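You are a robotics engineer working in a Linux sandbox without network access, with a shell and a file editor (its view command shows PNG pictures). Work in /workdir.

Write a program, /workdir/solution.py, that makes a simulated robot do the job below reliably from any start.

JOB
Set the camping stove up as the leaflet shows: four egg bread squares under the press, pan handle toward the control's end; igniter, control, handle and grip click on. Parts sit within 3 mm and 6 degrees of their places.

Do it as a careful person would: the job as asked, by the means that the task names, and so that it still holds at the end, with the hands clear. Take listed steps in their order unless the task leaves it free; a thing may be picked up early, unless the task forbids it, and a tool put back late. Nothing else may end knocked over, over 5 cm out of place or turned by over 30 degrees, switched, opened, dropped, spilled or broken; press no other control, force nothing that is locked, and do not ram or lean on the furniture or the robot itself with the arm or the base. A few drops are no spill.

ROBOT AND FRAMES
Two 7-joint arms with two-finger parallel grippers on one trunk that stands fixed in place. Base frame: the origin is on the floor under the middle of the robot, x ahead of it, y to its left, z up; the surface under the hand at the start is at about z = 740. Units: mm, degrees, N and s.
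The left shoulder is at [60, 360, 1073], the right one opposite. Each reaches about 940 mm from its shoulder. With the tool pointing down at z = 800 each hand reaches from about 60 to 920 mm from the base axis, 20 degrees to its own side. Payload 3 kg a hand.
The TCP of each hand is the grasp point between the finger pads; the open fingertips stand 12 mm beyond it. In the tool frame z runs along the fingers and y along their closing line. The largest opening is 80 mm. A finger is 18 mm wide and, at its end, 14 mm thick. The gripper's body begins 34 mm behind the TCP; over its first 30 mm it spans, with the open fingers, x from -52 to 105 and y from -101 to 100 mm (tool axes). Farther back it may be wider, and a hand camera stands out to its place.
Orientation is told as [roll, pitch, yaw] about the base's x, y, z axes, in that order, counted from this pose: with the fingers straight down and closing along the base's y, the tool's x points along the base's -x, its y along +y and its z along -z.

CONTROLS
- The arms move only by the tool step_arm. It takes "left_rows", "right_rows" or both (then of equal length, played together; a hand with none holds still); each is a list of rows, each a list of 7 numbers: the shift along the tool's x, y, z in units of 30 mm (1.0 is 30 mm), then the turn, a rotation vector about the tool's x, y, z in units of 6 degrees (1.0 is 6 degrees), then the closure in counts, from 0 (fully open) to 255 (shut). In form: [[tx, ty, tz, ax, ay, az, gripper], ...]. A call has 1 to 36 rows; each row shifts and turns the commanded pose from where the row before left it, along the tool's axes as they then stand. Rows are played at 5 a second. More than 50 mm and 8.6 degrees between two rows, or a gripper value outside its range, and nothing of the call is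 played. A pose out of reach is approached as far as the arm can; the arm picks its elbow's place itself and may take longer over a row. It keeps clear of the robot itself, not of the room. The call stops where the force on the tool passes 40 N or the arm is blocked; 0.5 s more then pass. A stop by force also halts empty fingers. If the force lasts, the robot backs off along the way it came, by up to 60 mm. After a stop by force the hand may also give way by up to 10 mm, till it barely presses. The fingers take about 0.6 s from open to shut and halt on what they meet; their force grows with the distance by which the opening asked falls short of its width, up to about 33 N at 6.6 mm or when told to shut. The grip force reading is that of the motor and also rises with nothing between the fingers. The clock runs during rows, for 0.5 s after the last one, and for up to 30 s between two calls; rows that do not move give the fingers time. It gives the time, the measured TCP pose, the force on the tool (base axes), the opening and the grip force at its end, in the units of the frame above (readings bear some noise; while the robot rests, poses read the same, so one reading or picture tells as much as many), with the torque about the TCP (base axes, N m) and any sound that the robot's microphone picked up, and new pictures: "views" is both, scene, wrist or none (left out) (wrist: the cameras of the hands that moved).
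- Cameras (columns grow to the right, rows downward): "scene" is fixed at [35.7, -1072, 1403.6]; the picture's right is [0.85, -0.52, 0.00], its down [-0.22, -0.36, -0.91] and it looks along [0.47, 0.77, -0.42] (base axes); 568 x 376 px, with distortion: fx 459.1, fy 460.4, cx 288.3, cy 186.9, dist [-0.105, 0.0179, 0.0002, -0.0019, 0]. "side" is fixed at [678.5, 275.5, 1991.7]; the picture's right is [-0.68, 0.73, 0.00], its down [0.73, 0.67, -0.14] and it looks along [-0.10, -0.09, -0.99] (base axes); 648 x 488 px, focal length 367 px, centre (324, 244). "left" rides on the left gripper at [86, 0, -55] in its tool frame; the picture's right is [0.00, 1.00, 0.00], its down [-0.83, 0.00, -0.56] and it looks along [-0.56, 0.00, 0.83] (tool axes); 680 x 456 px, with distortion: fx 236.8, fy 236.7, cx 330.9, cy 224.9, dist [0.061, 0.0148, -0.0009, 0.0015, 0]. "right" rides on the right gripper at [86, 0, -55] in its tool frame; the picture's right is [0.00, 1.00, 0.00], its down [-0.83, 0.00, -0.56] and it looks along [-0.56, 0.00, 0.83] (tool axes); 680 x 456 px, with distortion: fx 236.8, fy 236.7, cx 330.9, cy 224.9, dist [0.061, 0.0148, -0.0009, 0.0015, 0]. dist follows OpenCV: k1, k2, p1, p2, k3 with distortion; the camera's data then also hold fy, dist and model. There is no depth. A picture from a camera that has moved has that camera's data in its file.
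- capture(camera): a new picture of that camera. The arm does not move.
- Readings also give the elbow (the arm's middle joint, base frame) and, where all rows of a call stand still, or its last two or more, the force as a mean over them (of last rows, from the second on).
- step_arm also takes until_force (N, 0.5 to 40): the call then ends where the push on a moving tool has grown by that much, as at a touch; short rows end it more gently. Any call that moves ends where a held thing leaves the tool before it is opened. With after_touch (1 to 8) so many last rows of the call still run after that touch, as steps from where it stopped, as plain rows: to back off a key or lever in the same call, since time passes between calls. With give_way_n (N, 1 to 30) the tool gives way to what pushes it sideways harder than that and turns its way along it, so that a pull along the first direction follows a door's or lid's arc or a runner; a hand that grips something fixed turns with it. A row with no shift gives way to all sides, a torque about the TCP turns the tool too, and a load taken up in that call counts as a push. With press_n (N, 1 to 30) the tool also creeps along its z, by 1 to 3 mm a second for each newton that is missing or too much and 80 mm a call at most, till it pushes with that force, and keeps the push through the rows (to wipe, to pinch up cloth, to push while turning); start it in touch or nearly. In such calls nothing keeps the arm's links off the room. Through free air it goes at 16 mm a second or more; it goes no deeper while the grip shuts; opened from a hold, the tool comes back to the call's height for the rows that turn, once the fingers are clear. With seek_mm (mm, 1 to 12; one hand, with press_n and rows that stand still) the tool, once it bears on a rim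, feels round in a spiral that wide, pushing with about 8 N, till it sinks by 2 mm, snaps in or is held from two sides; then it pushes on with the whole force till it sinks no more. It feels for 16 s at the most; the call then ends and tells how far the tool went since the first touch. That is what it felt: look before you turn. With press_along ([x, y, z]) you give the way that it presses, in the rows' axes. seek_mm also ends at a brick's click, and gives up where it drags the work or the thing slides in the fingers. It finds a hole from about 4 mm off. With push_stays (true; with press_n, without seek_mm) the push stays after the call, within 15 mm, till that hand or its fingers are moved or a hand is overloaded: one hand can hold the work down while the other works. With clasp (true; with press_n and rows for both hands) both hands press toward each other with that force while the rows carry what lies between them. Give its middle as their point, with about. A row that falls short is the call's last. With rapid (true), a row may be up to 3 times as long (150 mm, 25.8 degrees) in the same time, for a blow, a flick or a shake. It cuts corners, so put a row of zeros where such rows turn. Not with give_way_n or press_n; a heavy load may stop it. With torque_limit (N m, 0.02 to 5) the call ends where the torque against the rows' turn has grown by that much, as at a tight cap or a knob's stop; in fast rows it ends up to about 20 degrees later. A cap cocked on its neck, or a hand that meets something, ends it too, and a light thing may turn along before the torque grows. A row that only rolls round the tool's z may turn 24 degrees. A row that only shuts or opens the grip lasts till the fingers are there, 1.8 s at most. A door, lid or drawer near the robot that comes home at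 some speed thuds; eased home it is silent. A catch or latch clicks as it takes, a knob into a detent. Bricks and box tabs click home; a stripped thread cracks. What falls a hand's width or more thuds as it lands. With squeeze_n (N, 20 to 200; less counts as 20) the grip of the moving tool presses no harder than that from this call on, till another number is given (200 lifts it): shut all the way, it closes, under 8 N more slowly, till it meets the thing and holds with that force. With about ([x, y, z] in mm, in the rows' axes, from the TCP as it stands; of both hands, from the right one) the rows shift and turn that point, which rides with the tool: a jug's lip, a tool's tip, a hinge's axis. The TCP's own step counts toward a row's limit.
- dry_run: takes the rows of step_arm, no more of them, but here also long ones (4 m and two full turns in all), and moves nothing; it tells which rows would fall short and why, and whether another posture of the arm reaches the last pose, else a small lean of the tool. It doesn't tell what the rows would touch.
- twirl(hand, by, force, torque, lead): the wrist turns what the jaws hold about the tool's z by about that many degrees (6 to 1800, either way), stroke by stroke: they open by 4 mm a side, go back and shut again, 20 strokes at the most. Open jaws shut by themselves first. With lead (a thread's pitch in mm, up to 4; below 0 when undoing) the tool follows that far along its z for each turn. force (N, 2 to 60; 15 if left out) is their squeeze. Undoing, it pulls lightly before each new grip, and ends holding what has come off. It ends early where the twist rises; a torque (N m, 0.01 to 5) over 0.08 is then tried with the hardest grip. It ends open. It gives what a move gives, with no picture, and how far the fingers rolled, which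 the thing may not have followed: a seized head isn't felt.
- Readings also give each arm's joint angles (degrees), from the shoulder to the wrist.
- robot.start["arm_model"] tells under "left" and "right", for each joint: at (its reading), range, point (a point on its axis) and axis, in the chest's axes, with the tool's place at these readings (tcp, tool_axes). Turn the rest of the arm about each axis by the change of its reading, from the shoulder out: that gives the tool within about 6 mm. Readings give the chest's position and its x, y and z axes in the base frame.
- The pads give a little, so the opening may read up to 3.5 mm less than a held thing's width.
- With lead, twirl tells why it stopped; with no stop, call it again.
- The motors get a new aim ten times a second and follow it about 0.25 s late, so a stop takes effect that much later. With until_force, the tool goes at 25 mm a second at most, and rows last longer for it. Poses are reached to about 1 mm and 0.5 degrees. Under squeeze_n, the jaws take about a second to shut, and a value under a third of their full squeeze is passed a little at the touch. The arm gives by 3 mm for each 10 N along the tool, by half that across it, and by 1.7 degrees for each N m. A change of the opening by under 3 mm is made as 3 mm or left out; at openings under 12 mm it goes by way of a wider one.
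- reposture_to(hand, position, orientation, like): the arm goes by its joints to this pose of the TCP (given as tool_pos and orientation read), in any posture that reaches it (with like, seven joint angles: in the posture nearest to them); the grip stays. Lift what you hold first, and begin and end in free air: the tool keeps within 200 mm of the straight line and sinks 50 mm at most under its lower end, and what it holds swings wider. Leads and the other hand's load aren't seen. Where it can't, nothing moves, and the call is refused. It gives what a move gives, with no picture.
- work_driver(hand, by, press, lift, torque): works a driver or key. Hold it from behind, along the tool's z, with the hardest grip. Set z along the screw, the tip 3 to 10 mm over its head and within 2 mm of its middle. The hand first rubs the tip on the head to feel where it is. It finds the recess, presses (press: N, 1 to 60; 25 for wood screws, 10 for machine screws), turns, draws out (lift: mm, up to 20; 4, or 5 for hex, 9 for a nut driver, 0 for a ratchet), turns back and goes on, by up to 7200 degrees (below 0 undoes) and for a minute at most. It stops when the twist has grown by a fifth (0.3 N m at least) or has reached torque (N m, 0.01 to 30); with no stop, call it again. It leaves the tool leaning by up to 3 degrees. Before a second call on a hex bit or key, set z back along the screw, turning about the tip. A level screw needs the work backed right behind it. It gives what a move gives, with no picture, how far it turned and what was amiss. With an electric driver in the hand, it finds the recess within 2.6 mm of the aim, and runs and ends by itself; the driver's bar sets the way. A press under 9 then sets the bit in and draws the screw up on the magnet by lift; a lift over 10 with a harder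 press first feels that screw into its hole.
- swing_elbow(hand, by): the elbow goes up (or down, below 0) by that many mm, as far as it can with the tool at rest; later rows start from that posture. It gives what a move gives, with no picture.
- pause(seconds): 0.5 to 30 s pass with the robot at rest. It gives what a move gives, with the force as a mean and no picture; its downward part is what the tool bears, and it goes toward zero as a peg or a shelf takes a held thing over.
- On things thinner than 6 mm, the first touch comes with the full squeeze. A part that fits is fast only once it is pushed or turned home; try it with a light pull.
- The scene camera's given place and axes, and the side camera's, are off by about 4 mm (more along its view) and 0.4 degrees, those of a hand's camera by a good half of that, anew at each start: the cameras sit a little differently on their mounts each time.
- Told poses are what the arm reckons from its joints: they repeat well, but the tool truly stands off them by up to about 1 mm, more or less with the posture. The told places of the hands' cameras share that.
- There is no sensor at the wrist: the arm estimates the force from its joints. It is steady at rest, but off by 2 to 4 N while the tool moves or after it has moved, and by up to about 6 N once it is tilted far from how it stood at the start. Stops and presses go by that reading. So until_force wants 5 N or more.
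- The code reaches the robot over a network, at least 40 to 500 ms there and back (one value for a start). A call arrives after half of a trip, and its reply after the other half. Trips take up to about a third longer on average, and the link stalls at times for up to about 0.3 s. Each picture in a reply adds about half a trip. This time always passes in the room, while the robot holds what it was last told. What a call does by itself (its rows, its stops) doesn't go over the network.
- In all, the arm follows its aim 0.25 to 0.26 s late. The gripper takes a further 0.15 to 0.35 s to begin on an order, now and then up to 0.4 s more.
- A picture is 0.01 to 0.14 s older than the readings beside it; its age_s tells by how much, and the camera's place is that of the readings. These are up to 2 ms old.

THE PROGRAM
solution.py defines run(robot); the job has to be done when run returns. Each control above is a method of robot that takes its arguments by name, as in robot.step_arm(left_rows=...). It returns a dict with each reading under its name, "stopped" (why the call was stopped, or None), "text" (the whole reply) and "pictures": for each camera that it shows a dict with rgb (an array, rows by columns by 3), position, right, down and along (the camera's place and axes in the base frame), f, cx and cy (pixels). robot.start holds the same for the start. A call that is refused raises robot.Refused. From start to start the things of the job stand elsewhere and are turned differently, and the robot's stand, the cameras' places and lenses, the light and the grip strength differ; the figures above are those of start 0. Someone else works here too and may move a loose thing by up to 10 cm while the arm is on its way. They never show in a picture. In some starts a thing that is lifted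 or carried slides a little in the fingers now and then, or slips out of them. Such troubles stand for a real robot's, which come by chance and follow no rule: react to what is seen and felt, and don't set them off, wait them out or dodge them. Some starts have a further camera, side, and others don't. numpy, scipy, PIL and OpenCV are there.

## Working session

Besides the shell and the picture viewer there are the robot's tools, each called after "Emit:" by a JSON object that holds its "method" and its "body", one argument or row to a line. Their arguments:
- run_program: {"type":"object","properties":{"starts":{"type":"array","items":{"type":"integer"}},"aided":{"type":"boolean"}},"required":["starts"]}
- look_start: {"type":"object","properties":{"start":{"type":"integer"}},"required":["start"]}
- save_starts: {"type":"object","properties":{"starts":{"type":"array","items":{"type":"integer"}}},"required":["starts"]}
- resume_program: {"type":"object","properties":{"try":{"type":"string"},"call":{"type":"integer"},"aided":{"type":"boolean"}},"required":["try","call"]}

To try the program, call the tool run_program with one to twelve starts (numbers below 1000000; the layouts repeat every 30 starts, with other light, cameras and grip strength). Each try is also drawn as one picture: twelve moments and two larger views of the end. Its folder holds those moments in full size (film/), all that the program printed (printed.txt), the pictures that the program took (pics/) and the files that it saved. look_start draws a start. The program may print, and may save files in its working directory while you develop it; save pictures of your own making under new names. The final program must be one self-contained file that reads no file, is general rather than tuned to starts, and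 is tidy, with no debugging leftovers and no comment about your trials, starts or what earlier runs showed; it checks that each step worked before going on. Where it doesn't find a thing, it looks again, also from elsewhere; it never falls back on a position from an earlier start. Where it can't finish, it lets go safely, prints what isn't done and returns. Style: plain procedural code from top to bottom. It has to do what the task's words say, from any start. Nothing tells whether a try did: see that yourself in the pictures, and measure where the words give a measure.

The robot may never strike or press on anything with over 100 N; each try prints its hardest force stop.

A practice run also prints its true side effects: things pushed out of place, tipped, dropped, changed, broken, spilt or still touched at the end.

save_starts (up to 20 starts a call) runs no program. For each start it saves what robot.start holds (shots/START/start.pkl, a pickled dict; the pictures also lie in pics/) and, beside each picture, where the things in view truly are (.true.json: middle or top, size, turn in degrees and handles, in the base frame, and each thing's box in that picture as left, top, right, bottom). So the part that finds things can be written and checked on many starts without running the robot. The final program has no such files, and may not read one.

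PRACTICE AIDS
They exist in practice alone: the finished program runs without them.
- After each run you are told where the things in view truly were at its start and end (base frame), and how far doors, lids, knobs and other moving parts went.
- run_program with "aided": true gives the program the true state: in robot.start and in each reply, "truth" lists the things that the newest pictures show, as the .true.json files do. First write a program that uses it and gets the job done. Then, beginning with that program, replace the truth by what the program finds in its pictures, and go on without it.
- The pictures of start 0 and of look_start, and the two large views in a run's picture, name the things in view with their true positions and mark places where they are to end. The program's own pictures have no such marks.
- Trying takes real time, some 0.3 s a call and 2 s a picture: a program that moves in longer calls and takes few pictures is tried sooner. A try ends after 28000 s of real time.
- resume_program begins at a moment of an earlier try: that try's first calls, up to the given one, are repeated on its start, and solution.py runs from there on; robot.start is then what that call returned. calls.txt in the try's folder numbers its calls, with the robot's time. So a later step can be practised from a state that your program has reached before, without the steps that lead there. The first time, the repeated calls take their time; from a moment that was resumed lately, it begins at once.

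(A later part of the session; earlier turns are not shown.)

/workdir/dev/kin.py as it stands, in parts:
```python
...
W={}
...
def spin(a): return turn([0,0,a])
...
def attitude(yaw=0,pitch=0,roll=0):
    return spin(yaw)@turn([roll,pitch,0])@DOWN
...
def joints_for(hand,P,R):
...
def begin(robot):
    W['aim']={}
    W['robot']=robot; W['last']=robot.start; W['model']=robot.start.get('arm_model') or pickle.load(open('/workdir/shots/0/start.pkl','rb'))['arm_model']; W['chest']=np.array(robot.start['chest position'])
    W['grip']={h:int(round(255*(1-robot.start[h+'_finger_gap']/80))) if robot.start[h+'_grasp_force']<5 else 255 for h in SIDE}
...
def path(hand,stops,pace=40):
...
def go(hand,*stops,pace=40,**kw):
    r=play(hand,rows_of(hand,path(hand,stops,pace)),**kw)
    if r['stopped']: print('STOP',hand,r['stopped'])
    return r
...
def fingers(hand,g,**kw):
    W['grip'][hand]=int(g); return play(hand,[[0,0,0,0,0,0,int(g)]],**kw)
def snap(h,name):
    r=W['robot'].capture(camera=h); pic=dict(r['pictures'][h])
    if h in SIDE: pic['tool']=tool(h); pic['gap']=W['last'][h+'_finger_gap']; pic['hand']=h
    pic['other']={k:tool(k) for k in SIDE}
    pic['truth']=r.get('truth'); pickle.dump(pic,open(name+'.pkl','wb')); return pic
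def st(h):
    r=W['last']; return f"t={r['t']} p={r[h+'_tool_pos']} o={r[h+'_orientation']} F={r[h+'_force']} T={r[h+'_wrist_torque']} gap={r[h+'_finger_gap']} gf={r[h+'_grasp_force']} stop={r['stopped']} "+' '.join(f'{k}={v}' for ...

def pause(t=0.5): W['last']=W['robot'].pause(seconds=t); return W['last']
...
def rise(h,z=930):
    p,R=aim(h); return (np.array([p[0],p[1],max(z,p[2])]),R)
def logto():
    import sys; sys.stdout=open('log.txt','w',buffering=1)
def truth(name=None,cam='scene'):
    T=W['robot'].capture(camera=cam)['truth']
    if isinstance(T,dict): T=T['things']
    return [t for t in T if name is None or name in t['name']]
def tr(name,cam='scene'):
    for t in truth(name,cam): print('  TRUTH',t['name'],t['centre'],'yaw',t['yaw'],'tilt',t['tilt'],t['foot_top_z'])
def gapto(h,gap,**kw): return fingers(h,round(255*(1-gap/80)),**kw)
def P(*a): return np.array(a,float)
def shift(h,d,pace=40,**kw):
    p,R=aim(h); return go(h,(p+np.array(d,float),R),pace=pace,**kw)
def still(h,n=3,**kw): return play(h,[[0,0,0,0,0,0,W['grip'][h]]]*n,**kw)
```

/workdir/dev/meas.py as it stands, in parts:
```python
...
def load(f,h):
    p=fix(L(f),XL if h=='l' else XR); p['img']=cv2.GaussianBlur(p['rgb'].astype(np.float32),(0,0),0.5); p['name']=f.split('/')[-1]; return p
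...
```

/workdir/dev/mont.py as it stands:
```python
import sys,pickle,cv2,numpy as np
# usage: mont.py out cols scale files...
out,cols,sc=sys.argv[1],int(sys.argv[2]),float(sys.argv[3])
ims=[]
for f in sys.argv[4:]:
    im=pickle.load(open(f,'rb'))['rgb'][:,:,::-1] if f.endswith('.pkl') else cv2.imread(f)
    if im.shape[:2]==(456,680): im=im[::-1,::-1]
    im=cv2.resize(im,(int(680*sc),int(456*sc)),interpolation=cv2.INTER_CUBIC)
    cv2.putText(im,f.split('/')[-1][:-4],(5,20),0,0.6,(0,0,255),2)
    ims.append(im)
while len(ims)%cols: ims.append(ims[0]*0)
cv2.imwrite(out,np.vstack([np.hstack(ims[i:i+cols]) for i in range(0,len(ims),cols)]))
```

View /workdir/tmp/a.png

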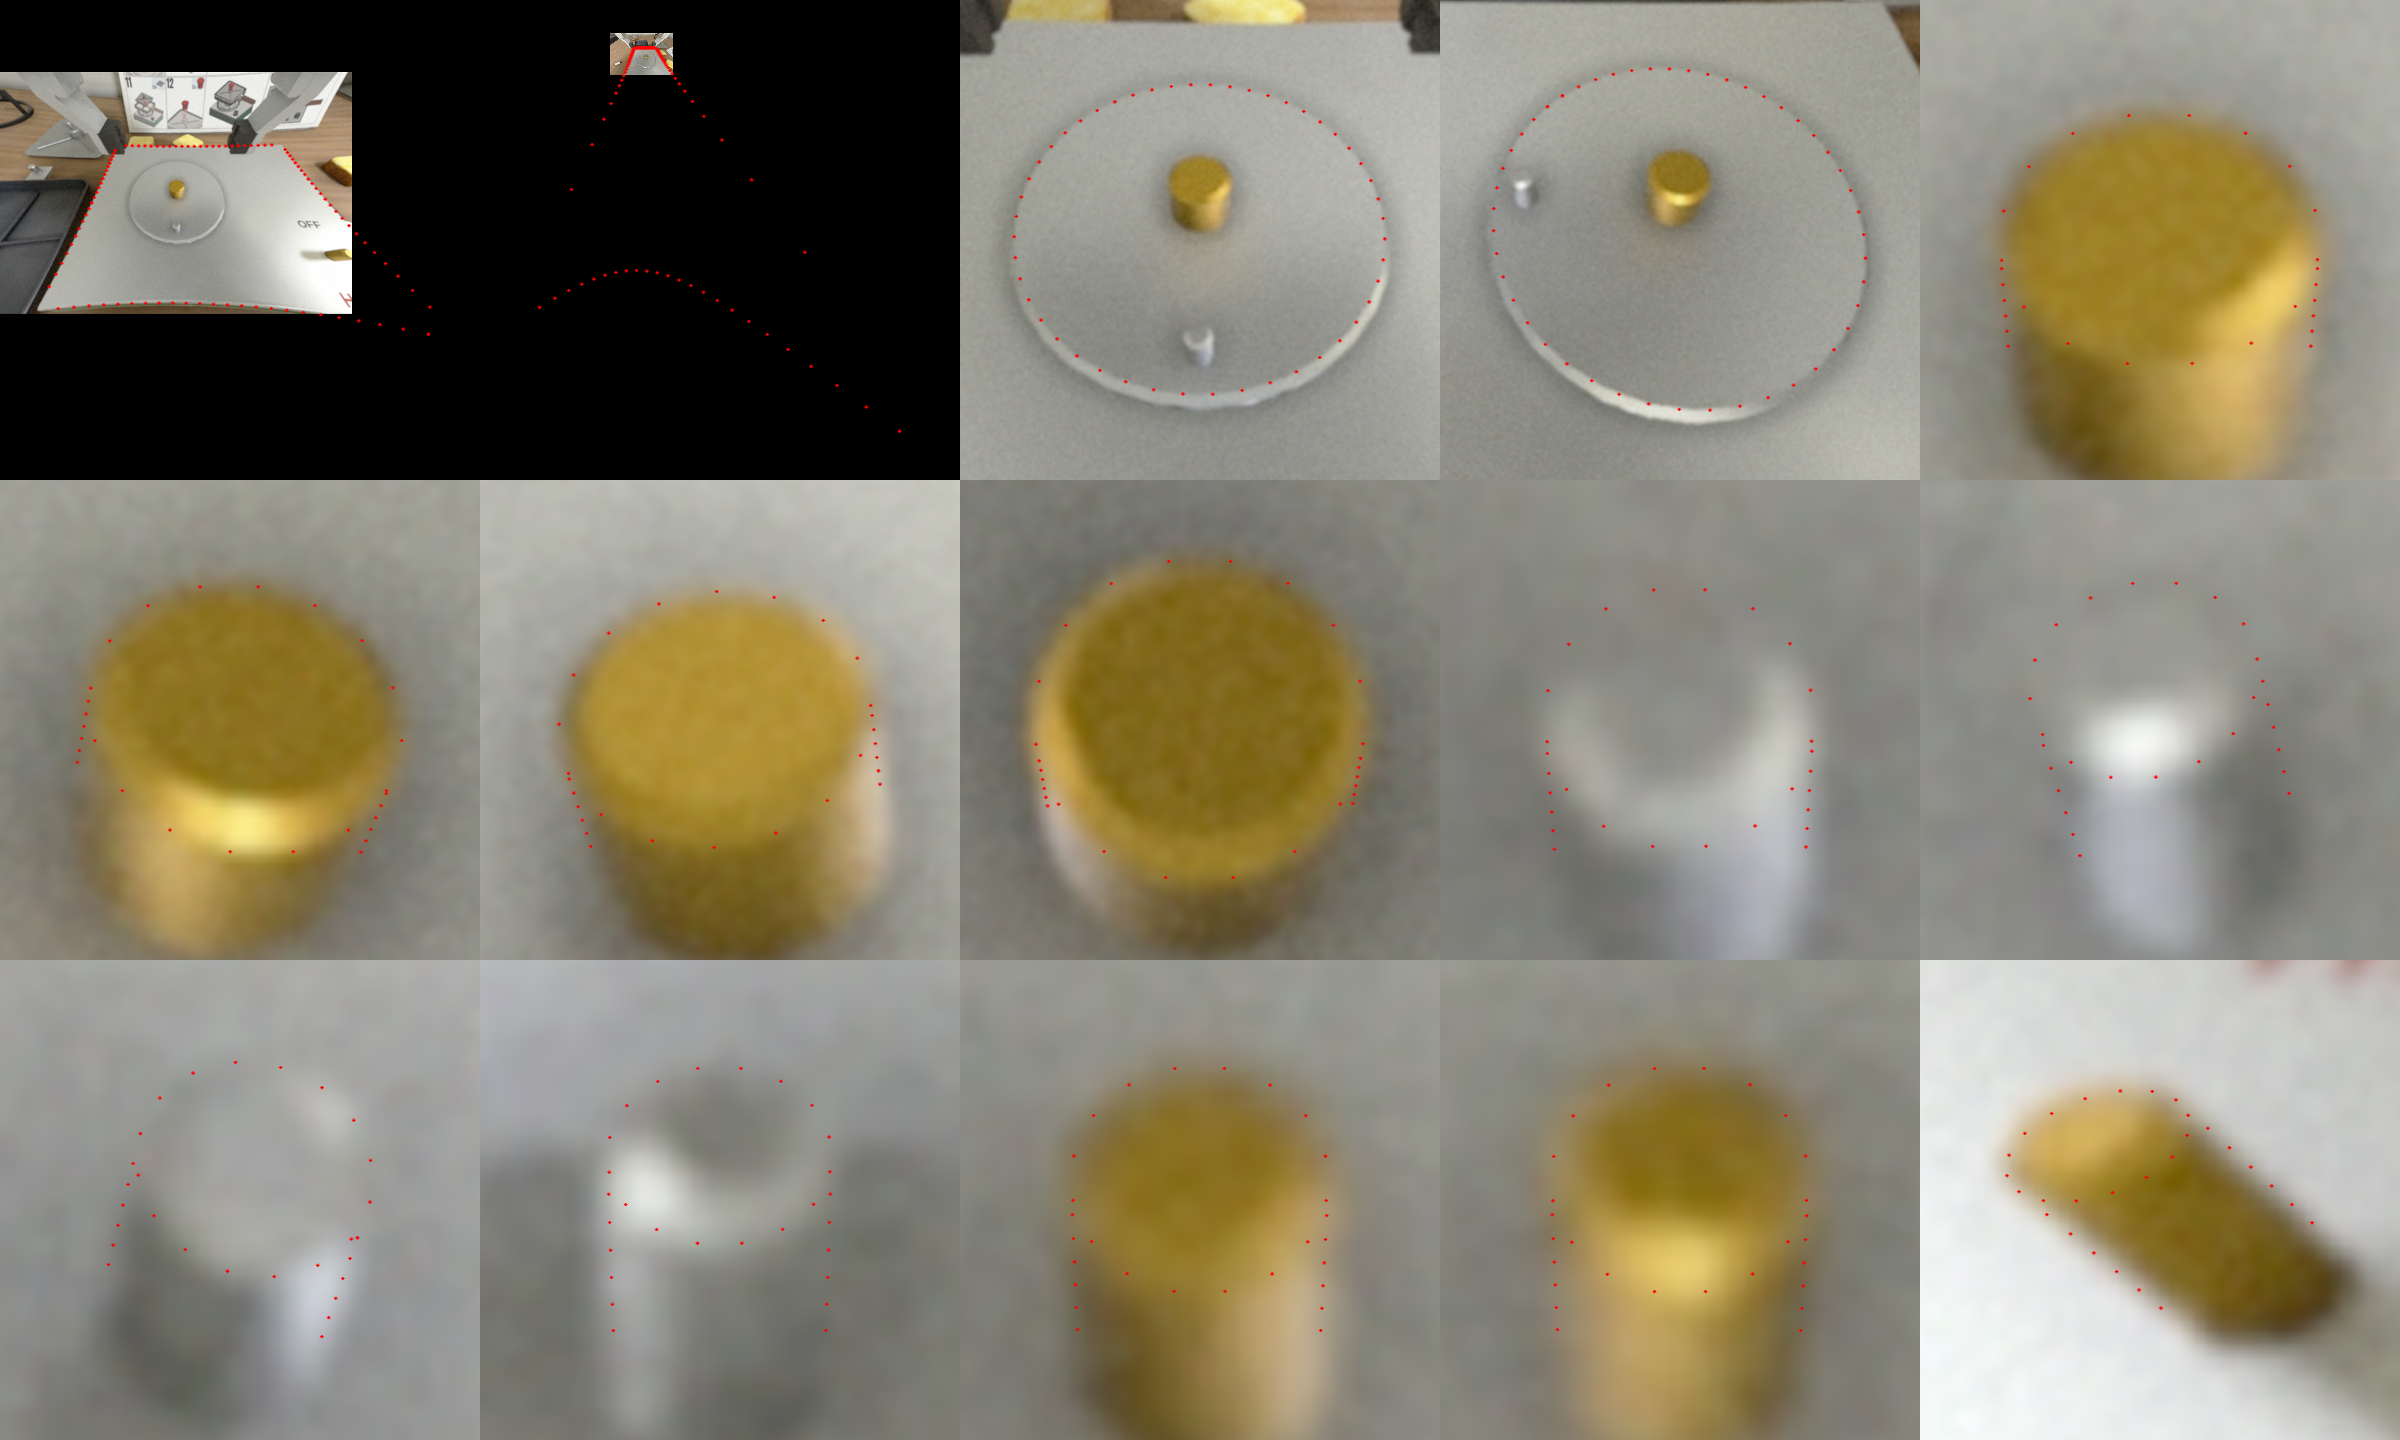

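```bash
cd /workdir
cat > tmp/k1.py <<'E'
import sys; sys.path.insert(0,'dev')
from kin import *
np.set_printoptions(suppress=True,precision=0,linewidth=170)
d=pickle.load(open('shots/1/start.pkl','rb')); W['model']=d['arm_model']; W['chest']=np.array(d['chest position'])
print(d['arm_model']['right']['range'],d['arm_model']['left']['range'])
for p in ([570,-60,810],[470,40,810]):
  for yaw in range(-90,240,30):
    q,e=joints_for('right',[p,p],[attitude(yaw,42),attitude(yaw,-46)]); print(p,yaw,q[0],q[1],e)
E
python3 tmp/k1.py
```

```text
[[-164.0, 164.0], [-99.0, 99.0], [-164.0, 164.0], [6.0, 174.0], [-164.0, 164.0], [-33.0, 179.0], [-209.0, 119.0]] [[-164.0, 164.0], [-99.0, 99.0], [-164.0, 164.0], [6.0, 174.0], [-164.0, 164.0], [-33.0, 179.0], [-209.0, 119.0]]
[570, -60, 810] -90 [ 25.  31.   0. 120.  79.  38.  45.] [  41.   47.    0.   90.  -34.   79. -212.] [0. 0.]
[570, -60, 810] -60 [ 21.  37.   0. 109.  53.  56.  42.] [  41.   38.    0.  107.  -54.   61. -220.] [0. 0.]
[570, -60, 810] -30 [21. 44.  0. 93. 33. 74. 33.] [  38.   32.    0.  119.  -82.   42. -221.] [0. 0.]
[570, -60, 810] 0 [25. 52.  0. 78. 16. 89. 19.] [  31.   30.    0.  122. -120.   26. -214.] [0. 0.]
[570, -60, 810] 30 [30. 55.  0. 71.  0. 96.  0.] [ 31.  39.   0. 135.   1. -41.  -0.] [0. 0.]
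[570, -60, 810] 60 [ 36.  52.   0.  78. -16.  90. -18.] [  30.   30.    0.  122.  121.   25. -146.] [0. 0.]
[570, -60, 810] 90 [ 40.  44.   0.  93. -32.  75. -33.] [  24.   32.    0.  120.   83.   42. -139.] [0. 0.]
[570, -60, 810] 120 [ 40.  37.   0. 109. -52.  57. -42.] [  20.   38.    0.  108.   55.   60. -140.] [0. 0.]
[570, -60, 810] 150 [ 36.  31.   0. 120. -78.  39. -45.] [  20.   46.    0.   91.   34.   79. -148.] [0. 0.]
[570, -60, 810] 180 [  30.   30.    0.  121. -114.   22.  -41.] [  24.   55.    0.   73.   17.   95. -161.] [0. 0.]
[570, -60, 810] 210 [  31.   37.    0.  135.    1.  -35. -180.] [  30.   60.    0.   64.    0.  102. -180.] [0. 0.]
[470, 40, 810] -90 [ 41.  28.   0. 125.  97.  30.  42.] [  53.   48.    0.   88.  -26.   85. -205.] [0. 0.]
[470, 40, 810] -60 [ 36.  32.   0. 119.  65.  47.  42.] [  56.   39.    0.  104.  -44.   68. -215.] [0. 0.]
[470, 40, 810] -30 [ 34.  38.   0. 105.  42.  65.  36.] [  54.   32.    0.  118.  -69.   50. -220.] [0. 0.]
[470, 40, 810] 0 [37. 45.  0. 91. 24. 81. 25.] [  48.   28.    0.  126. -103.   33. -217.] [0. 0.]
[470, 40, 810] 30 [42. 51.  0. 80.  8. 91.  9.] [  44.   28.    0.  123. -149.   19. -200.] [0. 0.]
[470, 40, 810] 60 [ 47.  50.   0.  80.  -8.  90. -10.] [  45.   28.    0.  124.  147.   20. -159.] [0. 0.]
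[470, 40, 810] 90 [ 52.  45.   0.  91. -25.  80. -25.] [  40.   28.    0.  125.  101.   34. -143.] [0. 0.]
[470, 40, 810] 120 [ 54.  38.   0. 106. -43.  64. -37.] [  35.   32.    0.  118.   68.   51. -141.] [0. 0.]
[470, 40, 810] 150 [ 53.  31.   0. 119. -66.  46. -43.] [  33.   40.    0.  103.   43.   69. -145.] [0. 0.]
[470, 40, 810] 180 [ 47.  28.   0. 125. -99.  30. -42.] [  36.   48.    0.   87.   25.   86. -155.] [0. 0.]
[470, 40, 810] 210 [  42.   29.    0.  121. -145.   14.  -25.] [  41.   54.    0.   74.    8.   97. -171.] [0. 0.]
```

```bash
cd /workdir; python3 - <<'E'
import re
s=open('dev/kin.py').read()
s=s.replace("""not in('t','text','truth','pictures','stopped','arm_model'))""","""not in('t','text','truth','pictures','stopped','arm_model','stops so far') and not k.startswith('stopped'))""").replace("stop={r['stopped']} ","stop={str(r['stopped'])[:90]} ")
s=s.replace("if r['stopped']: print('STOP',hand,r['stopped'])","if r['stopped'] and 'until_force' not in kw: print('STOP',hand,r['stopped'])")
open('dev/kin.py','w').write(s)
E
cat dev/kin.py > solution.py; cat >> solution.py <<'E'
def run(robot):
    logto(); begin(robot); h='right'
    syaw=-90; S=P(641,-40,0)-spin(syaw)@[0,7,0]
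    at=lambda x,y,z:S+spin(syaw)@[x,y,0]+[0,0,z]
    c=P(450,-25,753.5); R=attitude(-151+360)
    gapto(h,40); go(h,rise(h,900),(c+[0,0,120],R),(c+[0,0,30],R)); go(h,(c,R),pace=8); fingers(h,255); print(st(h)); snap(h,'i0')
    psi=130; t=at(75,30,797+13.5); R=attitude(psi)
    go(h,rise(h,900),(t+[0,0,80],R),(t+[0,0,8],R)); go(h,(t-[0,0,4],R),pace=2,until_force=5); print(st(h)); gapto(h,34); print(st(h)); tr('igniter',h)
    shift(h,[0,0,50]); pause(2); tr('igniter',h); snap(h,'i1')
    g=truth('igniter',h)[0]; c=P(*g['centre']); psi=g['yaw']; d=spin(psi)@[1,0,0]
    R=attitude(psi,42); pad=c+2*d; pad[2]=797+13.6; t=pad-3*R[:,2]
    go(h,(t+[0,0,60],R),(t+[0,0,20],R)); go(h,(t,R),pace=5,until_force=8); print(st(h)); snap(h,'i2'); fingers(h,255); print(st(h)); tr('igniter',h); snap(h,'i3')
    R2=attitude(psi,-48); foot=R.T@(c-12*d-t); t2=at(75,30,797)-R2@foot
    go(h,(t+[0,0,60],R),(t2+[0,0,60],R2),(t2+[0,0,8],R2)); print(st(h)); tr('igniter',h)
    go(h,(t2-[0,0,4],R2),pace=2,until_force=5); print(st(h),t2); tr('igniter',h); snap(h,'i4'); snap('scene','i5'); gapto(h,34); shift(h,[0,0,50]); tr('igniter',h)
    g=truth('igniter',h)[0]; c=P(*g['centre']); c[2]=797+14.5; R=attitude(60)
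    go(h,(c+[0,0,60],R),(c+[0,0,30],R)); snap(h,'i6'); go(h,(c,R),pace=8); fingers(h,255); print(st(h)); snap(h,'i7'); tr('igniter',h)
    t=at(-30,-40,802+14.5)
    go(h,rise(h,860),(t+[0,0,50],R),(t+[0,0,18],R)); pause(); print(st(h),t); snap(h,'i8')
    r=go(h,(t-[0,0,2],R),pace=3,until_force=8); print(st(h)); tr('igniter',h)
    r=still(h,5,press_n=25); print(st(h)); tr('igniter',h)
    gapto(h,34); shift(h,[0,0,60]); snap(h,'i9'); tr('igniter',h); tr('stove',h)
E
```

```text
(no output)
```

Emit:
{"method": "resume_program", "body": {
  "try": "007_start1",
  "call": 35,
  "aided": true
}}

```text
start 1: the program ran to its end; ended at 126 s after 49 calls; force stops 1, the hardest at 118 N; side effects: none; picture: runs/008_start1/film.png
truly, at the start (base frame, mm): camping stove middle [641.0, -40.0, 778.0], turned -90.0 degrees; drip bowl middle [463.0, 401.0, 747.0], turned 14.0 degrees; burner base middle [546.0, -285.0, 751.0], turned -77.0 degrees; flame ring middle [390.0, -220.0, 745.0], turned -130.0 degrees; flame cover middle [786.0, -394.0, 747.0], turned 81.0 degrees; pot stand middle [894.0, 412.0, 763.0], turned -130.0 degrees; griddle pan middle [618.0, 193.0, 756.0], turned 4.0 degrees; egg bread square middle [787.0, 62.0, 749.0], turned -87.0 degrees; egg bread square middle [790.0, -33.0, 749.0], turned 45.0 degrees; egg bread square middle [632.0, -304.0, 749.0], turned -89.0 degrees; egg bread square middle [713.0, -289.0, 749.0], turned -84.0 degrees; bread press middle [823.0, 204.0, 757.0], turned -91.0 degrees; igniter middle [450.0, -25.0, 747.0], turned -151.0 degrees; gas control middle [407.0, -119.0, 750.0], turned 45.0 degrees; griddle handle middle [666.0, -201.0, 748.0], turned 7.0 degrees; press grip middle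 [712.0, -387.0, 753.0], turned 111.0 degrees
truly, at the end (base frame, mm): camping stove middle [641.0, -40.0, 778.0], turned -90.0 degrees; drip bowl middle [463.0, 401.0, 747.0], turned 14.0 degrees; burner base middle [546.0, -285.0, 751.0], turned -77.0 degrees; flame ring middle [390.0, -220.0, 745.0], turned -130.0 degrees; flame cover middle [786.0, -394.0, 747.0], turned 81.0 degrees; pot stand middle [894.0, 412.0, 763.0], turned -130.0 degrees; griddle pan middle [618.0, 193.0, 756.0], turned 4.0 degrees; egg bread square middle [787.0, 62.0, 749.0], turned -87.0 degrees; egg bread square middle [790.0, -33.0, 749.0], turned 45.0 degrees; egg bread square middle [632.0, -304.0, 749.0], turned -89.0 degrees; egg bread square middle [713.0, -289.0, 749.0], turned -84.0 degrees; bread press middle [823.0, 204.0, 757.0], turned -91.0 degrees; igniter middle [505.0, -79.0, 747.0], turned 121.0 degrees; gas control middle [578.0, -128.0, 809.0], turned -88.0 degrees; griddle handle middle [666.0, -201.0, 748.0], turned 7.0 degrees; press grip middle [712.0, -387.0, 753.0], turned 111.0 degrees
```

```bash
cd /workdir; cat runs/008_start1/log.txt; python3 dev/mont.py tmp/a.png 4 0.55 runs/008_start1/i?.pkl
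```

```text
t=75.5 p=[450.2, -24.7, 753.5] o=[-0.1, -0.1, -151.1] F=[0.7, 0.4, 0.7] T=[-0.06, 0.06, -0.07] gap=12.9 gf=39.1 stop=None 
t=81.9 p=[664.3, -115.7, 811.5] o=[0.0, 0.0, 130.1] F=[1.1, -0.7, -0.1] T=[0.16, 0.22, -0.08] gap=12.9 gf=38.8 stop=stopped in row 6 (right hand): the force on the tool changed by as much as was asked; the  
t=83.1 p=[664.3, -115.7, 811.5] o=[0.0, 0.0, 130.1] F=[1.2, -0.6, -0.5] T=[0.16, 0.21, -0.08] gap=33.9 gf=0.0 stop=None 
  TRUTH igniter [665.0, -115.0, 805.0] yaw 40.0 tilt 90 [797.0, 813.0]
  TRUTH igniter [665.0, -115.0, 805.0] yaw 40.0 tilt 90 [797.0, 813.0]
t=94.2 p=[665.1, -112.2, 813.5] o=[1.0, 41.3, 41.3] F=[-0.7, 0.6, 2.7] T=[-0.06, -0.13, 0.23] gap=33.9 gf=0.2 stop=None 
t=95.9 p=[665.5, -112.2, 813.4] o=[0.8, 41.3, 41.2] F=[0.9, 0.8, 4.6] T=[-0.08, -0.11, 0.3] gap=23.4 gf=38.9 stop=None 
  TRUTH igniter [664.0, -113.0, 805.0] yaw 42.0 tilt 90 [797.0, 813.0]
t=100.8 p=[656.5, -119.4, 821.5] o=[0.8, -48.6, 39.9] F=[0.0, -0.5, 0.2] T=[0.3, -0.09, 0.08] gap=23.4 gf=39.1 stop=None 
  TRUTH igniter [663.0, -114.0, 819.0] yaw -140.0 tilt 90 [811.0, 828.0]
t=103.2 p=[656.1, -118.8, 813.0] o=[0.5, -48.6, 40.1] F=[0.3, -0.4, 0.9] T=[0.09, 0.04, 0.14] gap=23.4 gf=38.7 stop=stopped in row 6 (right hand): the force on the tool changed by as much as was asked; the   [ 658.00230523 -120.03266347  813.00739182]
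  TRUTH igniter [662.0, -113.0, 811.0] yaw -140.0 tilt 90 [803.0, 819.0]
  TRUTH igniter [662.0, -113.0, 805.0] yaw -140.0 tilt 90 [797.0, 813.0]
t=113.0 p=[661.9, -113.3, 811.1] o=[0.6, -0.1, 60.1] F=[0.6, 2.1, 0.6] T=[-0.1, 0.23, -0.18] gap=25.2 gf=38.7 stop=None 
  TRUTH igniter [661.0, -113.0, 805.0] yaw -140.0 tilt 90 [797.0, 813.0]
t=117.3 p=[594.1, -11.0, 835.1] o=[0.6, -0.1, 60.1] F=[0.6, 1.5, 0.5] T=[-0.04, 0.12, -0.39] gap=25.2 gf=39.1 stop=None  [594.  -10.  816.5]
t=119.5 p=[594.1, -11.0, 827.0] o=[0.6, -0.1, 60.1] F=[0.5, 3.1, 0.3] T=[-0.53, -0.08, -0.11] gap=25.2 gf=39.1 stop=stopped in row 6 (right hand): the force on the tool changed by as much as was asked; the  
  TRUTH igniter [594.0, -11.0, 821.0] yaw -140.0 tilt 90 [813.0, 829.0]
t=121.6 p=[594.9, -9.7, 825.8] o=[0.5, -0.5, 60.1] F=[-6.5, -2.4, 24.2] T=[-0.55, -0.04, -0.07] gap=24.9 gf=38.7 stop=None 
  TRUTH igniter [594.0, -10.0, 821.0] yaw -138.0 tilt 91 [812.0, 830.0]
  TRUTH igniter [505.0, -79.0, 747.0] yaw 121.0 tilt 90 [739.0, 755.0]
  TRUTH camping stove [641.0, -40.0, 778.0] yaw -90.0 tilt 0 [740.0, 816.0]
```

View /workdir/tmp/a.png

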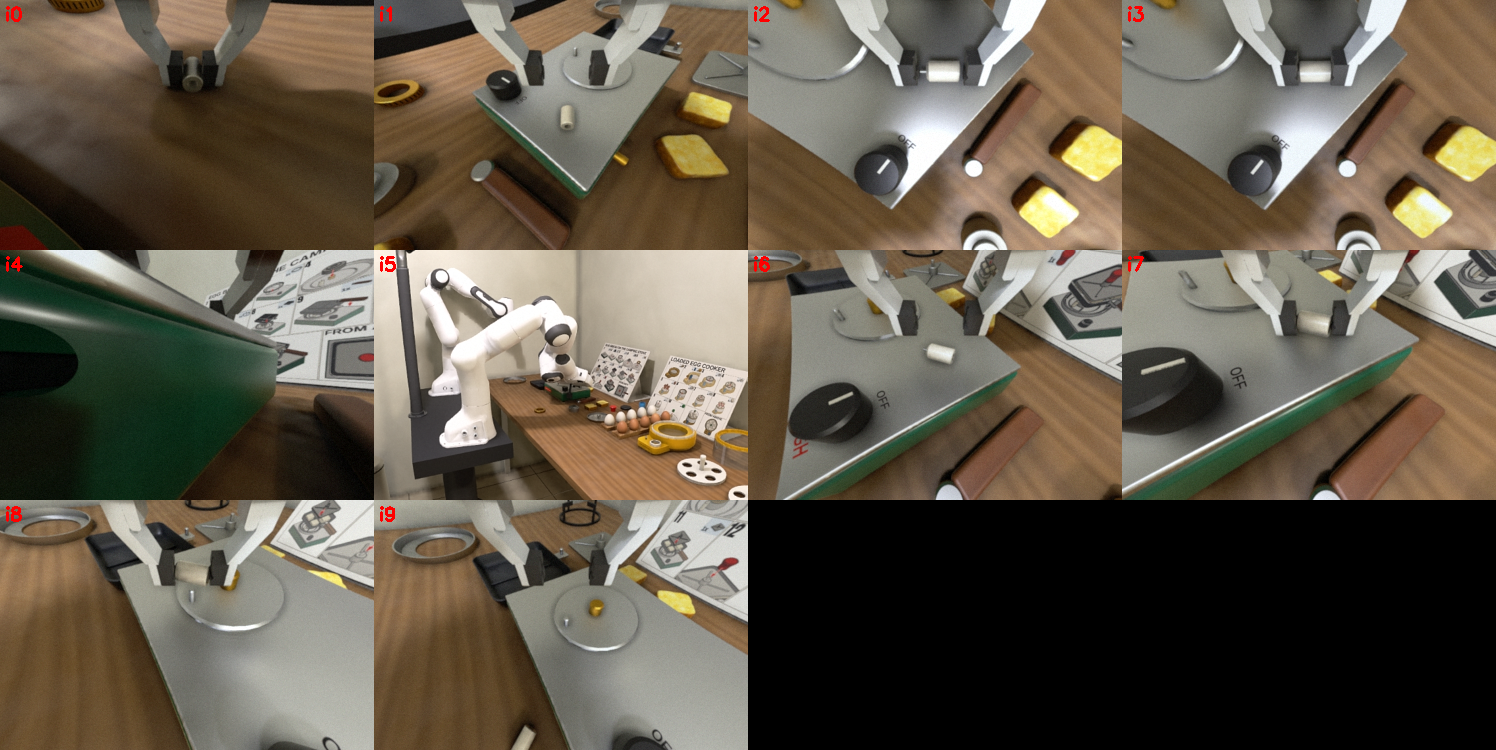

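```bash
cd /workdir
sed -i "s/; psi=g\['yaw'\]//; s/797/798/g" solution.py; grep -n "resum\|^3[0-9]\|^4[0-9]" runs/008_start1/calls.txt | head -20
```

```text
30:30 57.2 s step_arm
31:31 59.0 s step_arm
32:32 60.2 s step_arm
33:33 60.5 s capture
34:34 60.8 s capture
35:35 61.1 s capture
36:36 62.7 s step_arm
37:37 70.7 s step_arm
38:38 72.6 s step_arm
39:39 74.2 s step_arm
40:40 75.5 s step_arm
41:41 75.7 s capture
42:42 80.0 s step_arm
43:43 81.9 s step_arm
44:44 83.1 s step_arm
45:45 83.3 s capture
46:46 84.6 s step_arm
47:47 87.3 s pause
48:48 87.6 s capture
49:49 87.9 s capture
```

Emit:
{"method": "resume_program", "body": {
  "try": "007_start1",
  "call": 35,
  "aided": true
}}

```text
start 1: the program ran to its end; ended at 126 s after 49 calls; force stops 0; side effects: none; picture: runs/009_start1/film.png
truly, at the start (base frame, mm): camping stove middle [641.0, -40.0, 778.0], turned -90.0 degrees; drip bowl middle [463.0, 401.0, 747.0], turned 14.0 degrees; burner base middle [546.0, -285.0, 751.0], turned -77.0 degrees; flame ring middle [390.0, -220.0, 745.0], turned -130.0 degrees; flame cover middle [786.0, -394.0, 747.0], turned 81.0 degrees; pot stand middle [894.0, 412.0, 763.0], turned -130.0 degrees; griddle pan middle [618.0, 193.0, 756.0], turned 4.0 degrees; egg bread square middle [787.0, 62.0, 749.0], turned -87.0 degrees; egg bread square middle [790.0, -33.0, 749.0], turned 45.0 degrees; egg bread square middle [632.0, -304.0, 749.0], turned -89.0 degrees; egg bread square middle [713.0, -289.0, 749.0], turned -84.0 degrees; bread press middle [823.0, 204.0, 757.0], turned -91.0 degrees; igniter middle [450.0, -25.0, 747.0], turned -151.0 degrees; gas control middle [407.0, -119.0, 750.0], turned 45.0 degrees; griddle handle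 middle [666.0, -201.0, 748.0], turned 7.0 degrees; press grip middle [712.0, -387.0, 753.0], turned 111.0 degrees
truly, at the end (base frame, mm): camping stove middle [641.0, -40.0, 778.0], turned -90.0 degrees; drip bowl middle [463.0, 401.0, 747.0], turned 14.0 degrees; burner base middle [546.0, -285.0, 751.0], turned -77.0 degrees; flame ring middle [390.0, -220.0, 745.0], turned -130.0 degrees; flame cover middle [786.0, -394.0, 747.0], turned 81.0 degrees; pot stand middle [894.0, 412.0, 763.0], turned -130.0 degrees; griddle pan middle [618.0, 193.0, 756.0], turned 4.0 degrees; egg bread square middle [787.0, 62.0, 749.0], turned -87.0 degrees; egg bread square middle [790.0, -33.0, 749.0], turned 45.0 degrees; egg bread square middle [632.0, -304.0, 749.0], turned -89.0 degrees; egg bread square middle [713.0, -289.0, 749.0], turned -84.0 degrees; bread press middle [823.0, 204.0, 757.0], turned -91.0 degrees; igniter middle [594.0, -10.0, 814.0], turned -63.0 degrees; gas control middle [578.0, -128.0, 809.0], turned -88.0 degrees; griddle handle middle [666.0, -201.0, 748.0], turned 7.0 degrees; press grip middle [712.0, -387.0, 753.0], turned 111.0 degrees
```

```bash
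cd /workdir; cat runs/009_start1/log.txt; python3 dev/mont.py tmp/a.png 4 0.55 runs/009_start1/i[1-46-9].pkl
```

```text
t=75.5 p=[450.4, -25.2, 753.2] o=[0.1, 0.1, -151.2] F=[0.5, 0.3, 1.2] T=[-0.1, 0.17, 0.0] gap=12.9 gf=39.3 stop=None 
t=82.1 p=[664.0, -115.6, 811.3] o=[-0.2, 0.0, 129.8] F=[1.2, 0.0, -0.7] T=[0.08, 0.29, 0.0] gap=12.9 gf=38.6 stop=stopped in row 6 (right hand): the force on the tool changed by as much as was asked; the  
t=83.4 p=[664.0, -115.5, 811.3] o=[-0.2, 0.0, 129.8] F=[1.2, 0.1, -1.0] T=[0.1, 0.29, 0.0] gap=33.9 gf=0.1 stop=None 
  TRUTH igniter [663.0, -116.0, 805.0] yaw -140.0 tilt 90 [797.0, 813.0]
  TRUTH igniter [663.0, -116.0, 805.0] yaw -140.0 tilt 90 [797.0, 813.0]
t=92.5 p=[660.1, -112.8, 813.7] o=[0.2, 42.0, 130.3] F=[-1.8, 2.3, 0.0] T=[-0.29, -0.16, 0.01] gap=33.9 gf=0.1 stop=None 
t=94.2 p=[660.0, -112.8, 813.7] o=[0.2, 41.9, 130.3] F=[-1.8, 2.2, -0.1] T=[-0.28, -0.17, 0.01] gap=13.2 gf=39.0 stop=None 
  TRUTH igniter [663.0, -116.0, 805.0] yaw -139.0 tilt 90 [797.0, 813.0]
t=98.9 p=[669.9, -122.4, 822.1] o=[0.4, -48.1, 129.9] F=[-1.1, -0.1, -0.5] T=[0.07, -0.01, -0.01] gap=13.2 gf=39.3 stop=None 
  TRUTH igniter [664.0, -116.0, 817.0] yaw -63.0 tilt 0 [805.0, 829.0]
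t=101.3 p=[669.7, -122.4, 814.5] o=[0.4, -48.1, 129.9] F=[0.5, 0.0, -0.5] T=[0.26, 0.14, 0.15] gap=13.2 gf=38.8 stop=stopped in row 6 (right hand): the force on the tool changed by as much as was asked; the   [ 669.67545108 -121.76373922  814.00739182]
  TRUTH igniter [664.0, -116.0, 810.0] yaw -63.0 tilt 0 [798.0, 822.0]
  TRUTH igniter [664.0, -116.0, 810.0] yaw -63.0 tilt 0 [798.0, 822.0]
t=112.1 p=[663.9, -115.5, 812.5] o=[-0.3, 0.1, 59.9] F=[0.1, 1.1, -0.2] T=[-0.1, 0.13, -0.07] gap=13.8 gf=38.9 stop=None 
  TRUTH igniter [664.0, -116.0, 810.0] yaw -63.0 tilt 0 [798.0, 822.0]
t=116.3 p=[593.9, -9.5, 834.2] o=[-0.2, -0.1, 59.8] F=[0.1, -0.2, -0.7] T=[0.08, 0.13, -0.27] gap=13.8 gf=39.3 stop=None  [594.  -10.  816.5]
t=119.0 p=[594.5, -9.6, 817.8] o=[-0.2, -0.1, 59.8] F=[-0.6, 0.5, 1.0] T=[-0.03, -0.1, 0.01] gap=13.8 gf=38.6 stop=stopped in row 7 (right hand): the force on the tool changed by as much as was asked; the  
  TRUTH igniter [594.0, -10.0, 815.0] yaw -64.0 tilt 0 [803.0, 827.0]
t=121.1 p=[594.0, -9.7, 816.5] o=[-0.3, -0.2, 59.8] F=[-9.8, -4.9, 23.9] T=[-0.19, 0.1, -0.04] gap=13.8 gf=39.0 stop=None heard=snap
  TRUTH igniter [594.0, -10.0, 814.0] yaw -64.0 tilt 0 [802.0, 826.0]
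  TRUTH igniter [594.0, -10.0, 814.0] yaw -63.0 tilt 0 [802.0, 826.0]
  TRUTH camping stove [641.0, -40.0, 778.0] yaw -90.0 tilt 0 [740.0, 816.0]
```

View /workdir/tmp/a.png

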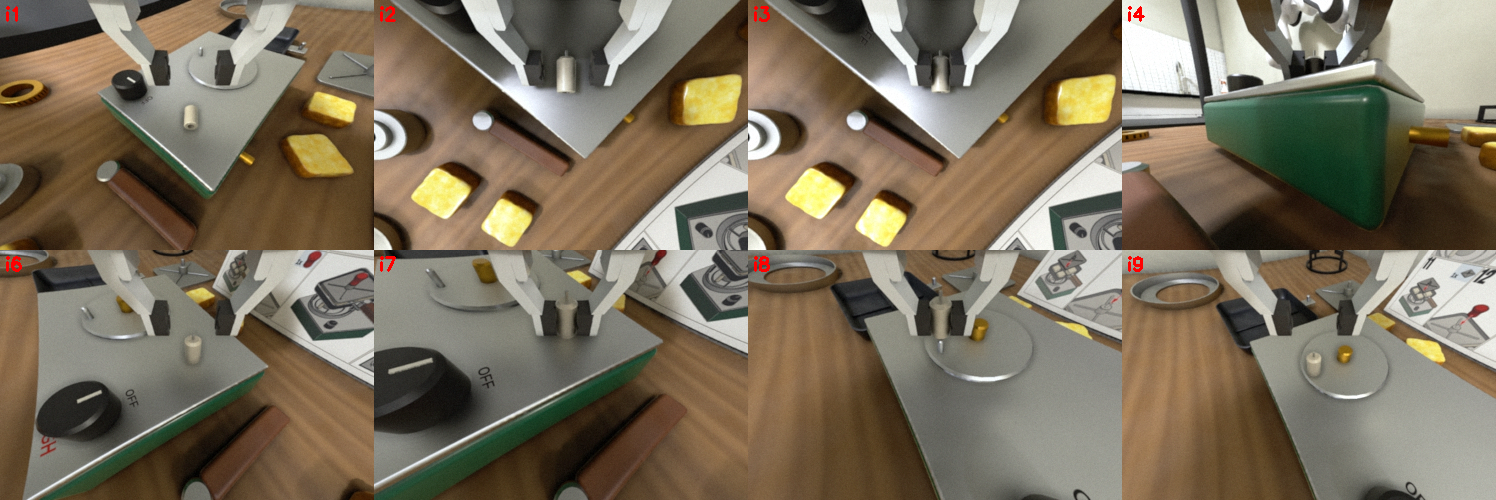

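```bash
cd /workdir
tail -3 runs/009_start1/calls.txt
cat dev/kin.py > solution.py; cat >> solution.py <<'E'
def run(robot):
    logto(); begin(robot)
    syaw=-90; S=P(641,-40,0)-spin(syaw)@[0,7,0]
    at=lambda x,y,z:S+spin(syaw)@[x,y,0]+[0,0,z]
    B=at(-30,0,0)
    go('right',rise('right',950),(P(450,-400,1000),attitude(0)))
    h='left'; psi=0; R=attitude(psi); off=spin(psi)@[0,-78.5,0]
    c=P(463,401,740+12+4.5)+off; gapto(h,24)
    go(h,(c+[0,0,120],R),(c+[0,0,20],R)); go(h,(c,R),pace=4,until_force=6); print(st(h)); fingers(h,255); print(st(h)); tr('bowl',h); snap(h,'a0')
    shift(h,[0,0,30],pace=10); pause(); print(st(h)); tr('bowl',h); snap(h,'a1')
    psi=-90; R=attitude(psi); off=spin(psi)@[0,-78.5,0]; t=B+off+[0,0,798+16.5]
    go(h,rise(h,900),(t+[0,0,80],R),(t+[0,0,30],R)); pause(); print(st(h)); tr('bowl',h); snap(h,'a2')
    go(h,(t-[0,0,3],R),pace=4,until_force=6); print(st(h),t); tr('bowl',h); gapto(h,24); shift(h,[0,0,70]); tr('bowl',h); snap(h,'a3')
    go(h,rise(h,950),(P(450,380,1000),attitude(0)))
    h='right'
    for name,c,z1,psi in(('base',P(546,-285,740+15),802+15,30),('ring',P(390,-220,740+13.2),820+13.2,30),('cover',P(786,-394,740+17),826+17,30)):
        R=attitude(0); gapto(h,72); go(h,rise(h,900),(c+[0,0,120],R),(c+[0,0,25],R)); go(h,(c,R),pace=5,until_force=6); fingers(h,255); print(name,st(h))
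        R=attitude(0); t=B+[0,0,z1]
        go(h,rise(h,900),(t+[0,0,70],R),(t+[0,0,22],R)); pause(); tr(name,h); snap(h,name+'0')
        go(h,(t-[0,0,3],R),pace=4,until_force=6); print(st(h),t); tr(name,h); gapto(h,66); shift(h,[0,0,70]); tr(name,h); snap(h,name+'1')
    go(h,rise(h,950),(P(450,-400,1000),attitude(0)))
    h='left'; C=P(894,412,0); ang=-130-45; psi=ang+180; R=attitude(psi)
    c=C+spin(ang)@[55,0,0]+[0,0,787-2]; gapto(h,30)
    go(h,(c+[0,0,120],R),(c+[0,0,25],R)); go(h,(c,R),pace=5,until_force=6); print(st(h)); snap(h,'s0'); fingers(h,255); print(st(h)); tr('stand',h)
    shift(h,[0,0,30],pace=10); pause(); print(st(h)); tr('stand',h); snap(h,'s1')
    ang=135; R=attitude(ang+180); t=B+spin(ang)@[55,0,0]+[0,0,800+45]
    go(h,rise(h,950),(t+[0,0,100],R),(t+[0,0,45],R)); pause(); print(st(h)); tr('stand',h); snap(h,'s2')
    go(h,(t-[0,0,3],R),pace=4,until_force=6); print(st(h),t); tr('stand',h); gapto(h,24); shift(h,[0,0,70]); tr('stand',h); snap(h,'s3'); tr('bowl',h)
E
```

```text
82 124.6 s capture
83 124.9 s capture
84 125.3 s capture
```

Emit:
{"method": "resume_program", "body": {
  "try": "009_start1",
  "call": 84,
  "aided": true
}}

```text
start 1: the program ran to its end; ended at 247 s after 86 calls; force stops 0; side effects: none; picture: runs/010_start1/film.png
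truly, at the start (base frame, mm): camping stove middle [641.0, -40.0, 778.0], turned -90.0 degrees; drip bowl middle [463.0, 401.0, 747.0], turned 14.0 degrees; burner base middle [546.0, -285.0, 751.0], turned -77.0 degrees; flame ring middle [390.0, -220.0, 745.0], turned -130.0 degrees; flame cover middle [786.0, -394.0, 747.0], turned 81.0 degrees; pot stand middle [894.0, 412.0, 763.0], turned -130.0 degrees; griddle pan middle [618.0, 193.0, 756.0], turned 4.0 degrees; egg bread square middle [787.0, 62.0, 749.0], turned -87.0 degrees; egg bread square middle [790.0, -33.0, 749.0], turned 45.0 degrees; egg bread square middle [632.0, -304.0, 749.0], turned -89.0 degrees; egg bread square middle [713.0, -289.0, 749.0], turned -84.0 degrees; bread press middle [823.0, 204.0, 757.0], turned -91.0 degrees; igniter middle [450.0, -25.0, 747.0], turned -151.0 degrees; gas control middle [407.0, -119.0, 750.0], turned 45.0 degrees; griddle handle middle [666.0, -201.0, 748.0], turned 7.0 degrees; press grip middle [712.0, -387.0, 753.0], turned 111.0 degrees
truly, at the end (base frame, mm): camping stove middle [641.0, -40.0, 778.0], turned -90.0 degrees; drip bowl middle [634.0, -10.0, 805.0], turned -77.0 degrees; burner base middle [635.0, -10.0, 813.0], turned -77.0 degrees; flame ring middle [635.0, -10.0, 825.0], turned -130.0 degrees; flame cover middle [634.0, -10.0, 833.0], turned 81.0 degrees; pot stand middle [633.0, -10.0, 824.0], turned 180.0 degrees; griddle pan middle [618.0, 193.0, 756.0], turned 4.0 degrees; egg bread square middle [787.0, 62.0, 749.0], turned -87.0 degrees; egg bread square middle [790.0, -33.0, 749.0], turned 45.0 degrees; egg bread square middle [632.0, -304.0, 749.0], turned -89.0 degrees; egg bread square middle [713.0, -289.0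, 749.0], turned -84.0 degrees; bread press middle [823.0, 204.0, 757.0], turned -91.0 degrees; igniter middle [594.0, -10.0, 814.0], turned -63.0 degrees; gas control middle [578.0, -128.0, 809.0], turned -88.0 degrees; griddle handle middle [666.0, -201.0, 748.0], turned 7.0 degrees; press grip middle [712.0, -387.0, 753.0], turned 111.0 degrees
```

```bash
cd /workdir; cat runs/010_start1/log.txt; cd runs/010_start1; python3 ../../dev/mont.py ../../tmp/a.png 4 0.55 a1.pkl a2.pkl a3.pkl base0.pkl base1.pkl ring0.pkl ring1.pkl cover1.pkl s0.pkl s1.pkl s2.pkl s3.pkl; tail -1 calls.txt
```

```text
t=135.2 p=[462.9, 322.6, 756.8] o=[0.0, -0.1, 0.0] F=[1.2, -0.1, 0.4] T=[0.05, 0.08, -0.13] gap=24.0 gf=0.0 stop=None 
t=136.6 p=[462.8, 322.7, 757.3] o=[0.6, -0.2, 0.1] F=[0.6, -0.7, 1.8] T=[0.45, 0.04, -0.16] gap=3.9 gf=38.8 stop=None 
  TRUTH drip bowl [465.0, 400.0, 748.0] yaw 13.0 tilt 0 [740.0, 756.0]
t=139.8 p=[462.7, 322.0, 786.4] o=[-0.1, -0.1, 0.0] F=[-0.5, -1.2, -0.9] T=[0.17, -0.02, -0.14] gap=3.0 gf=39.0 stop=None 
  TRUTH drip bowl [465.0, 397.0, 765.0] yaw 12.0 tilt 9 [741.0, 788.0]
t=146.0 p=[555.2, -10.2, 844.6] o=[0.0, 0.0, -90.0] F=[-1.4, 0.1, -2.0] T=[0.09, -0.02, -0.07] gap=3.0 gf=39.5 stop=None 
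  TRUTH drip bowl [631.0, -13.0, 823.0] yaw -78.0 tilt 9 [799.0, 846.0]
t=149.4 p=[556.7, -9.9, 818.0] o=[1.3, 0.0, -89.7] F=[0.4, -0.3, 2.0] T=[0.11, -0.35, -0.18] gap=3.6 gf=38.8 stop=stopped in row 9 (left hand): the force on the tool changed by as much as was asked; the c  [555.5 -10.  814.5]
  TRUTH drip bowl [634.0, -12.0, 807.0] yaw -77.0 tilt 1 [797.0, 818.0]
  TRUTH drip bowl [634.0, -10.0, 805.0] yaw -77.0 tilt 0 [798.0, 813.0]
base t=165.2 p=[545.2, -285.8, 754.5] o=[-0.1, 0.1, 0.0] F=[-0.1, 0.9, 1.6] T=[0.03, -0.19, 0.04] gap=52.2 gf=38.9 stop=None 
  TRUTH burner base [634.0, -10.0, 834.0] yaw -77.0 tilt 0 [823.0, 846.0]
t=173.3 p=[634.2, -10.0, 816.8] o=[-0.1, 0.1, 0.0] F=[0.1, 1.4, 0.0] T=[-0.09, -0.03, 0.04] gap=52.2 gf=38.7 stop=stopped in row 7 (right hand): the force on the tool changed by as much as was asked; the   [634. -10. 817.]
  TRUTH burner base [635.0, -10.0, 814.0] yaw -77.0 tilt 0 [802.0, 825.0]
  TRUTH burner base [635.0, -10.0, 813.0] yaw -77.0 tilt 0 [802.0, 825.0]
ring t=185.2 p=[389.5, -219.8, 753.6] o=[-0.1, 0.1, 0.0] F=[0.0, 1.0, 0.7] T=[-0.08, -0.02, -0.07] gap=55.2 gf=38.5 stop=None 
  TRUTH flame ring [634.0, -10.0, 847.0] yaw -130.0 tilt 0 [842.0, 853.0]
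t=193.2 p=[633.9, -9.5, 833.4] o=[-0.1, 0.0, 0.0] F=[-0.8, 0.7, 5.0] T=[-0.15, -0.1, -0.03] gap=55.2 gf=38.7 stop=None  [634.  -10.  833.2]
  TRUTH flame ring [635.0, -10.0, 825.0] yaw -130.0 tilt 0 [820.0, 831.0]
  TRUTH flame ring [635.0, -10.0, 825.0] yaw -130.0 tilt 0 [820.0, 831.0]
cover t=206.1 p=[785.1, -393.7, 757.2] o=[-0.1, 0.0, 0.0] F=[-0.7, 2.7, 1.6] T=[-0.16, -0.09, 0.1] gap=54.9 gf=39.3 stop=None 
  TRUTH flame cover [634.0, -10.0, 849.0] yaw 81.0 tilt 0 [842.0, 856.0]
t=214.4 p=[634.1, -10.3, 849.0] o=[-0.1, 0.0, 0.0] F=[-0.4, 0.7, 1.3] T=[-0.08, 0.03, -0.03] gap=54.6 gf=38.0 stop=stopped in row 7 (right hand): the force on the tool changed by as much as was asked; the   [634. -10. 843.]
  TRUTH flame cover [634.0, -10.0, 833.0] yaw 81.0 tilt 0 [826.0, 840.0]
  TRUTH flame cover [634.0, -10.0, 833.0] yaw 81.0 tilt 0 [826.0, 840.0]
t=227.7 p=[838.6, 406.8, 785.2] o=[0.1, 0.1, 4.8] F=[0.2, -0.5, -0.4] T=[0.26, 0.07, -0.18] gap=30.6 gf=0.1 stop=None 
t=229.4 p=[838.6, 406.7, 785.4] o=[0.1, 0.0, 4.8] F=[-0.3, -0.3, -0.5] T=[0.25, 0.02, -0.16] gap=4.8 gf=39.2 stop=None 
  TRUTH pot stand [893.0, 412.0, 764.0] yaw -130.0 tilt 0 [740.0, 787.0]
t=232.3 p=[838.9, 406.8, 815.4] o=[0.1, 0.2, 4.8] F=[0.9, -0.9, -2.1] T=[0.26, 0.21, -0.29] gap=4.8 gf=39.1 stop=None 
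  TRUTH pot stand [893.0, 412.0, 793.0] yaw -130.0 tilt 0 [769.0, 817.0]
t=238.6 p=[594.5, 28.5, 890.5] o=[0.1, 0.0, -45.0] F=[-1.7, -0.6, -2.7] T=[0.13, 0.06, -0.22] gap=4.8 gf=39.5 stop=None 
  TRUTH pot stand [633.0, -10.0, 869.0] yaw 180.0 tilt 0 [845.0, 892.0]
t=242.7 p=[594.1, 28.9, 846.3] o=[0.1, 0.0, -45.0] F=[-0.2, -0.7, -1.6] T=[0.17, 0.15, -0.14] gap=4.8 gf=39.1 stop=stopped in row 12 (left hand): the force on the tool changed by as much as was asked; the   [595.10912703  28.89087297 845.        ]
  TRUTH pot stand [633.0, -10.0, 825.0] yaw 180.0 tilt 0 [801.0, 848.0]
  TRUTH pot stand [633.0, -10.0, 824.0] yaw 180.0 tilt 0 [801.0, 848.0]
  TRUTH drip bowl [634.0, -10.0, 805.0] yaw -77.0 tilt 0 [798.0, 813.0]
170 246.5 s capture
```

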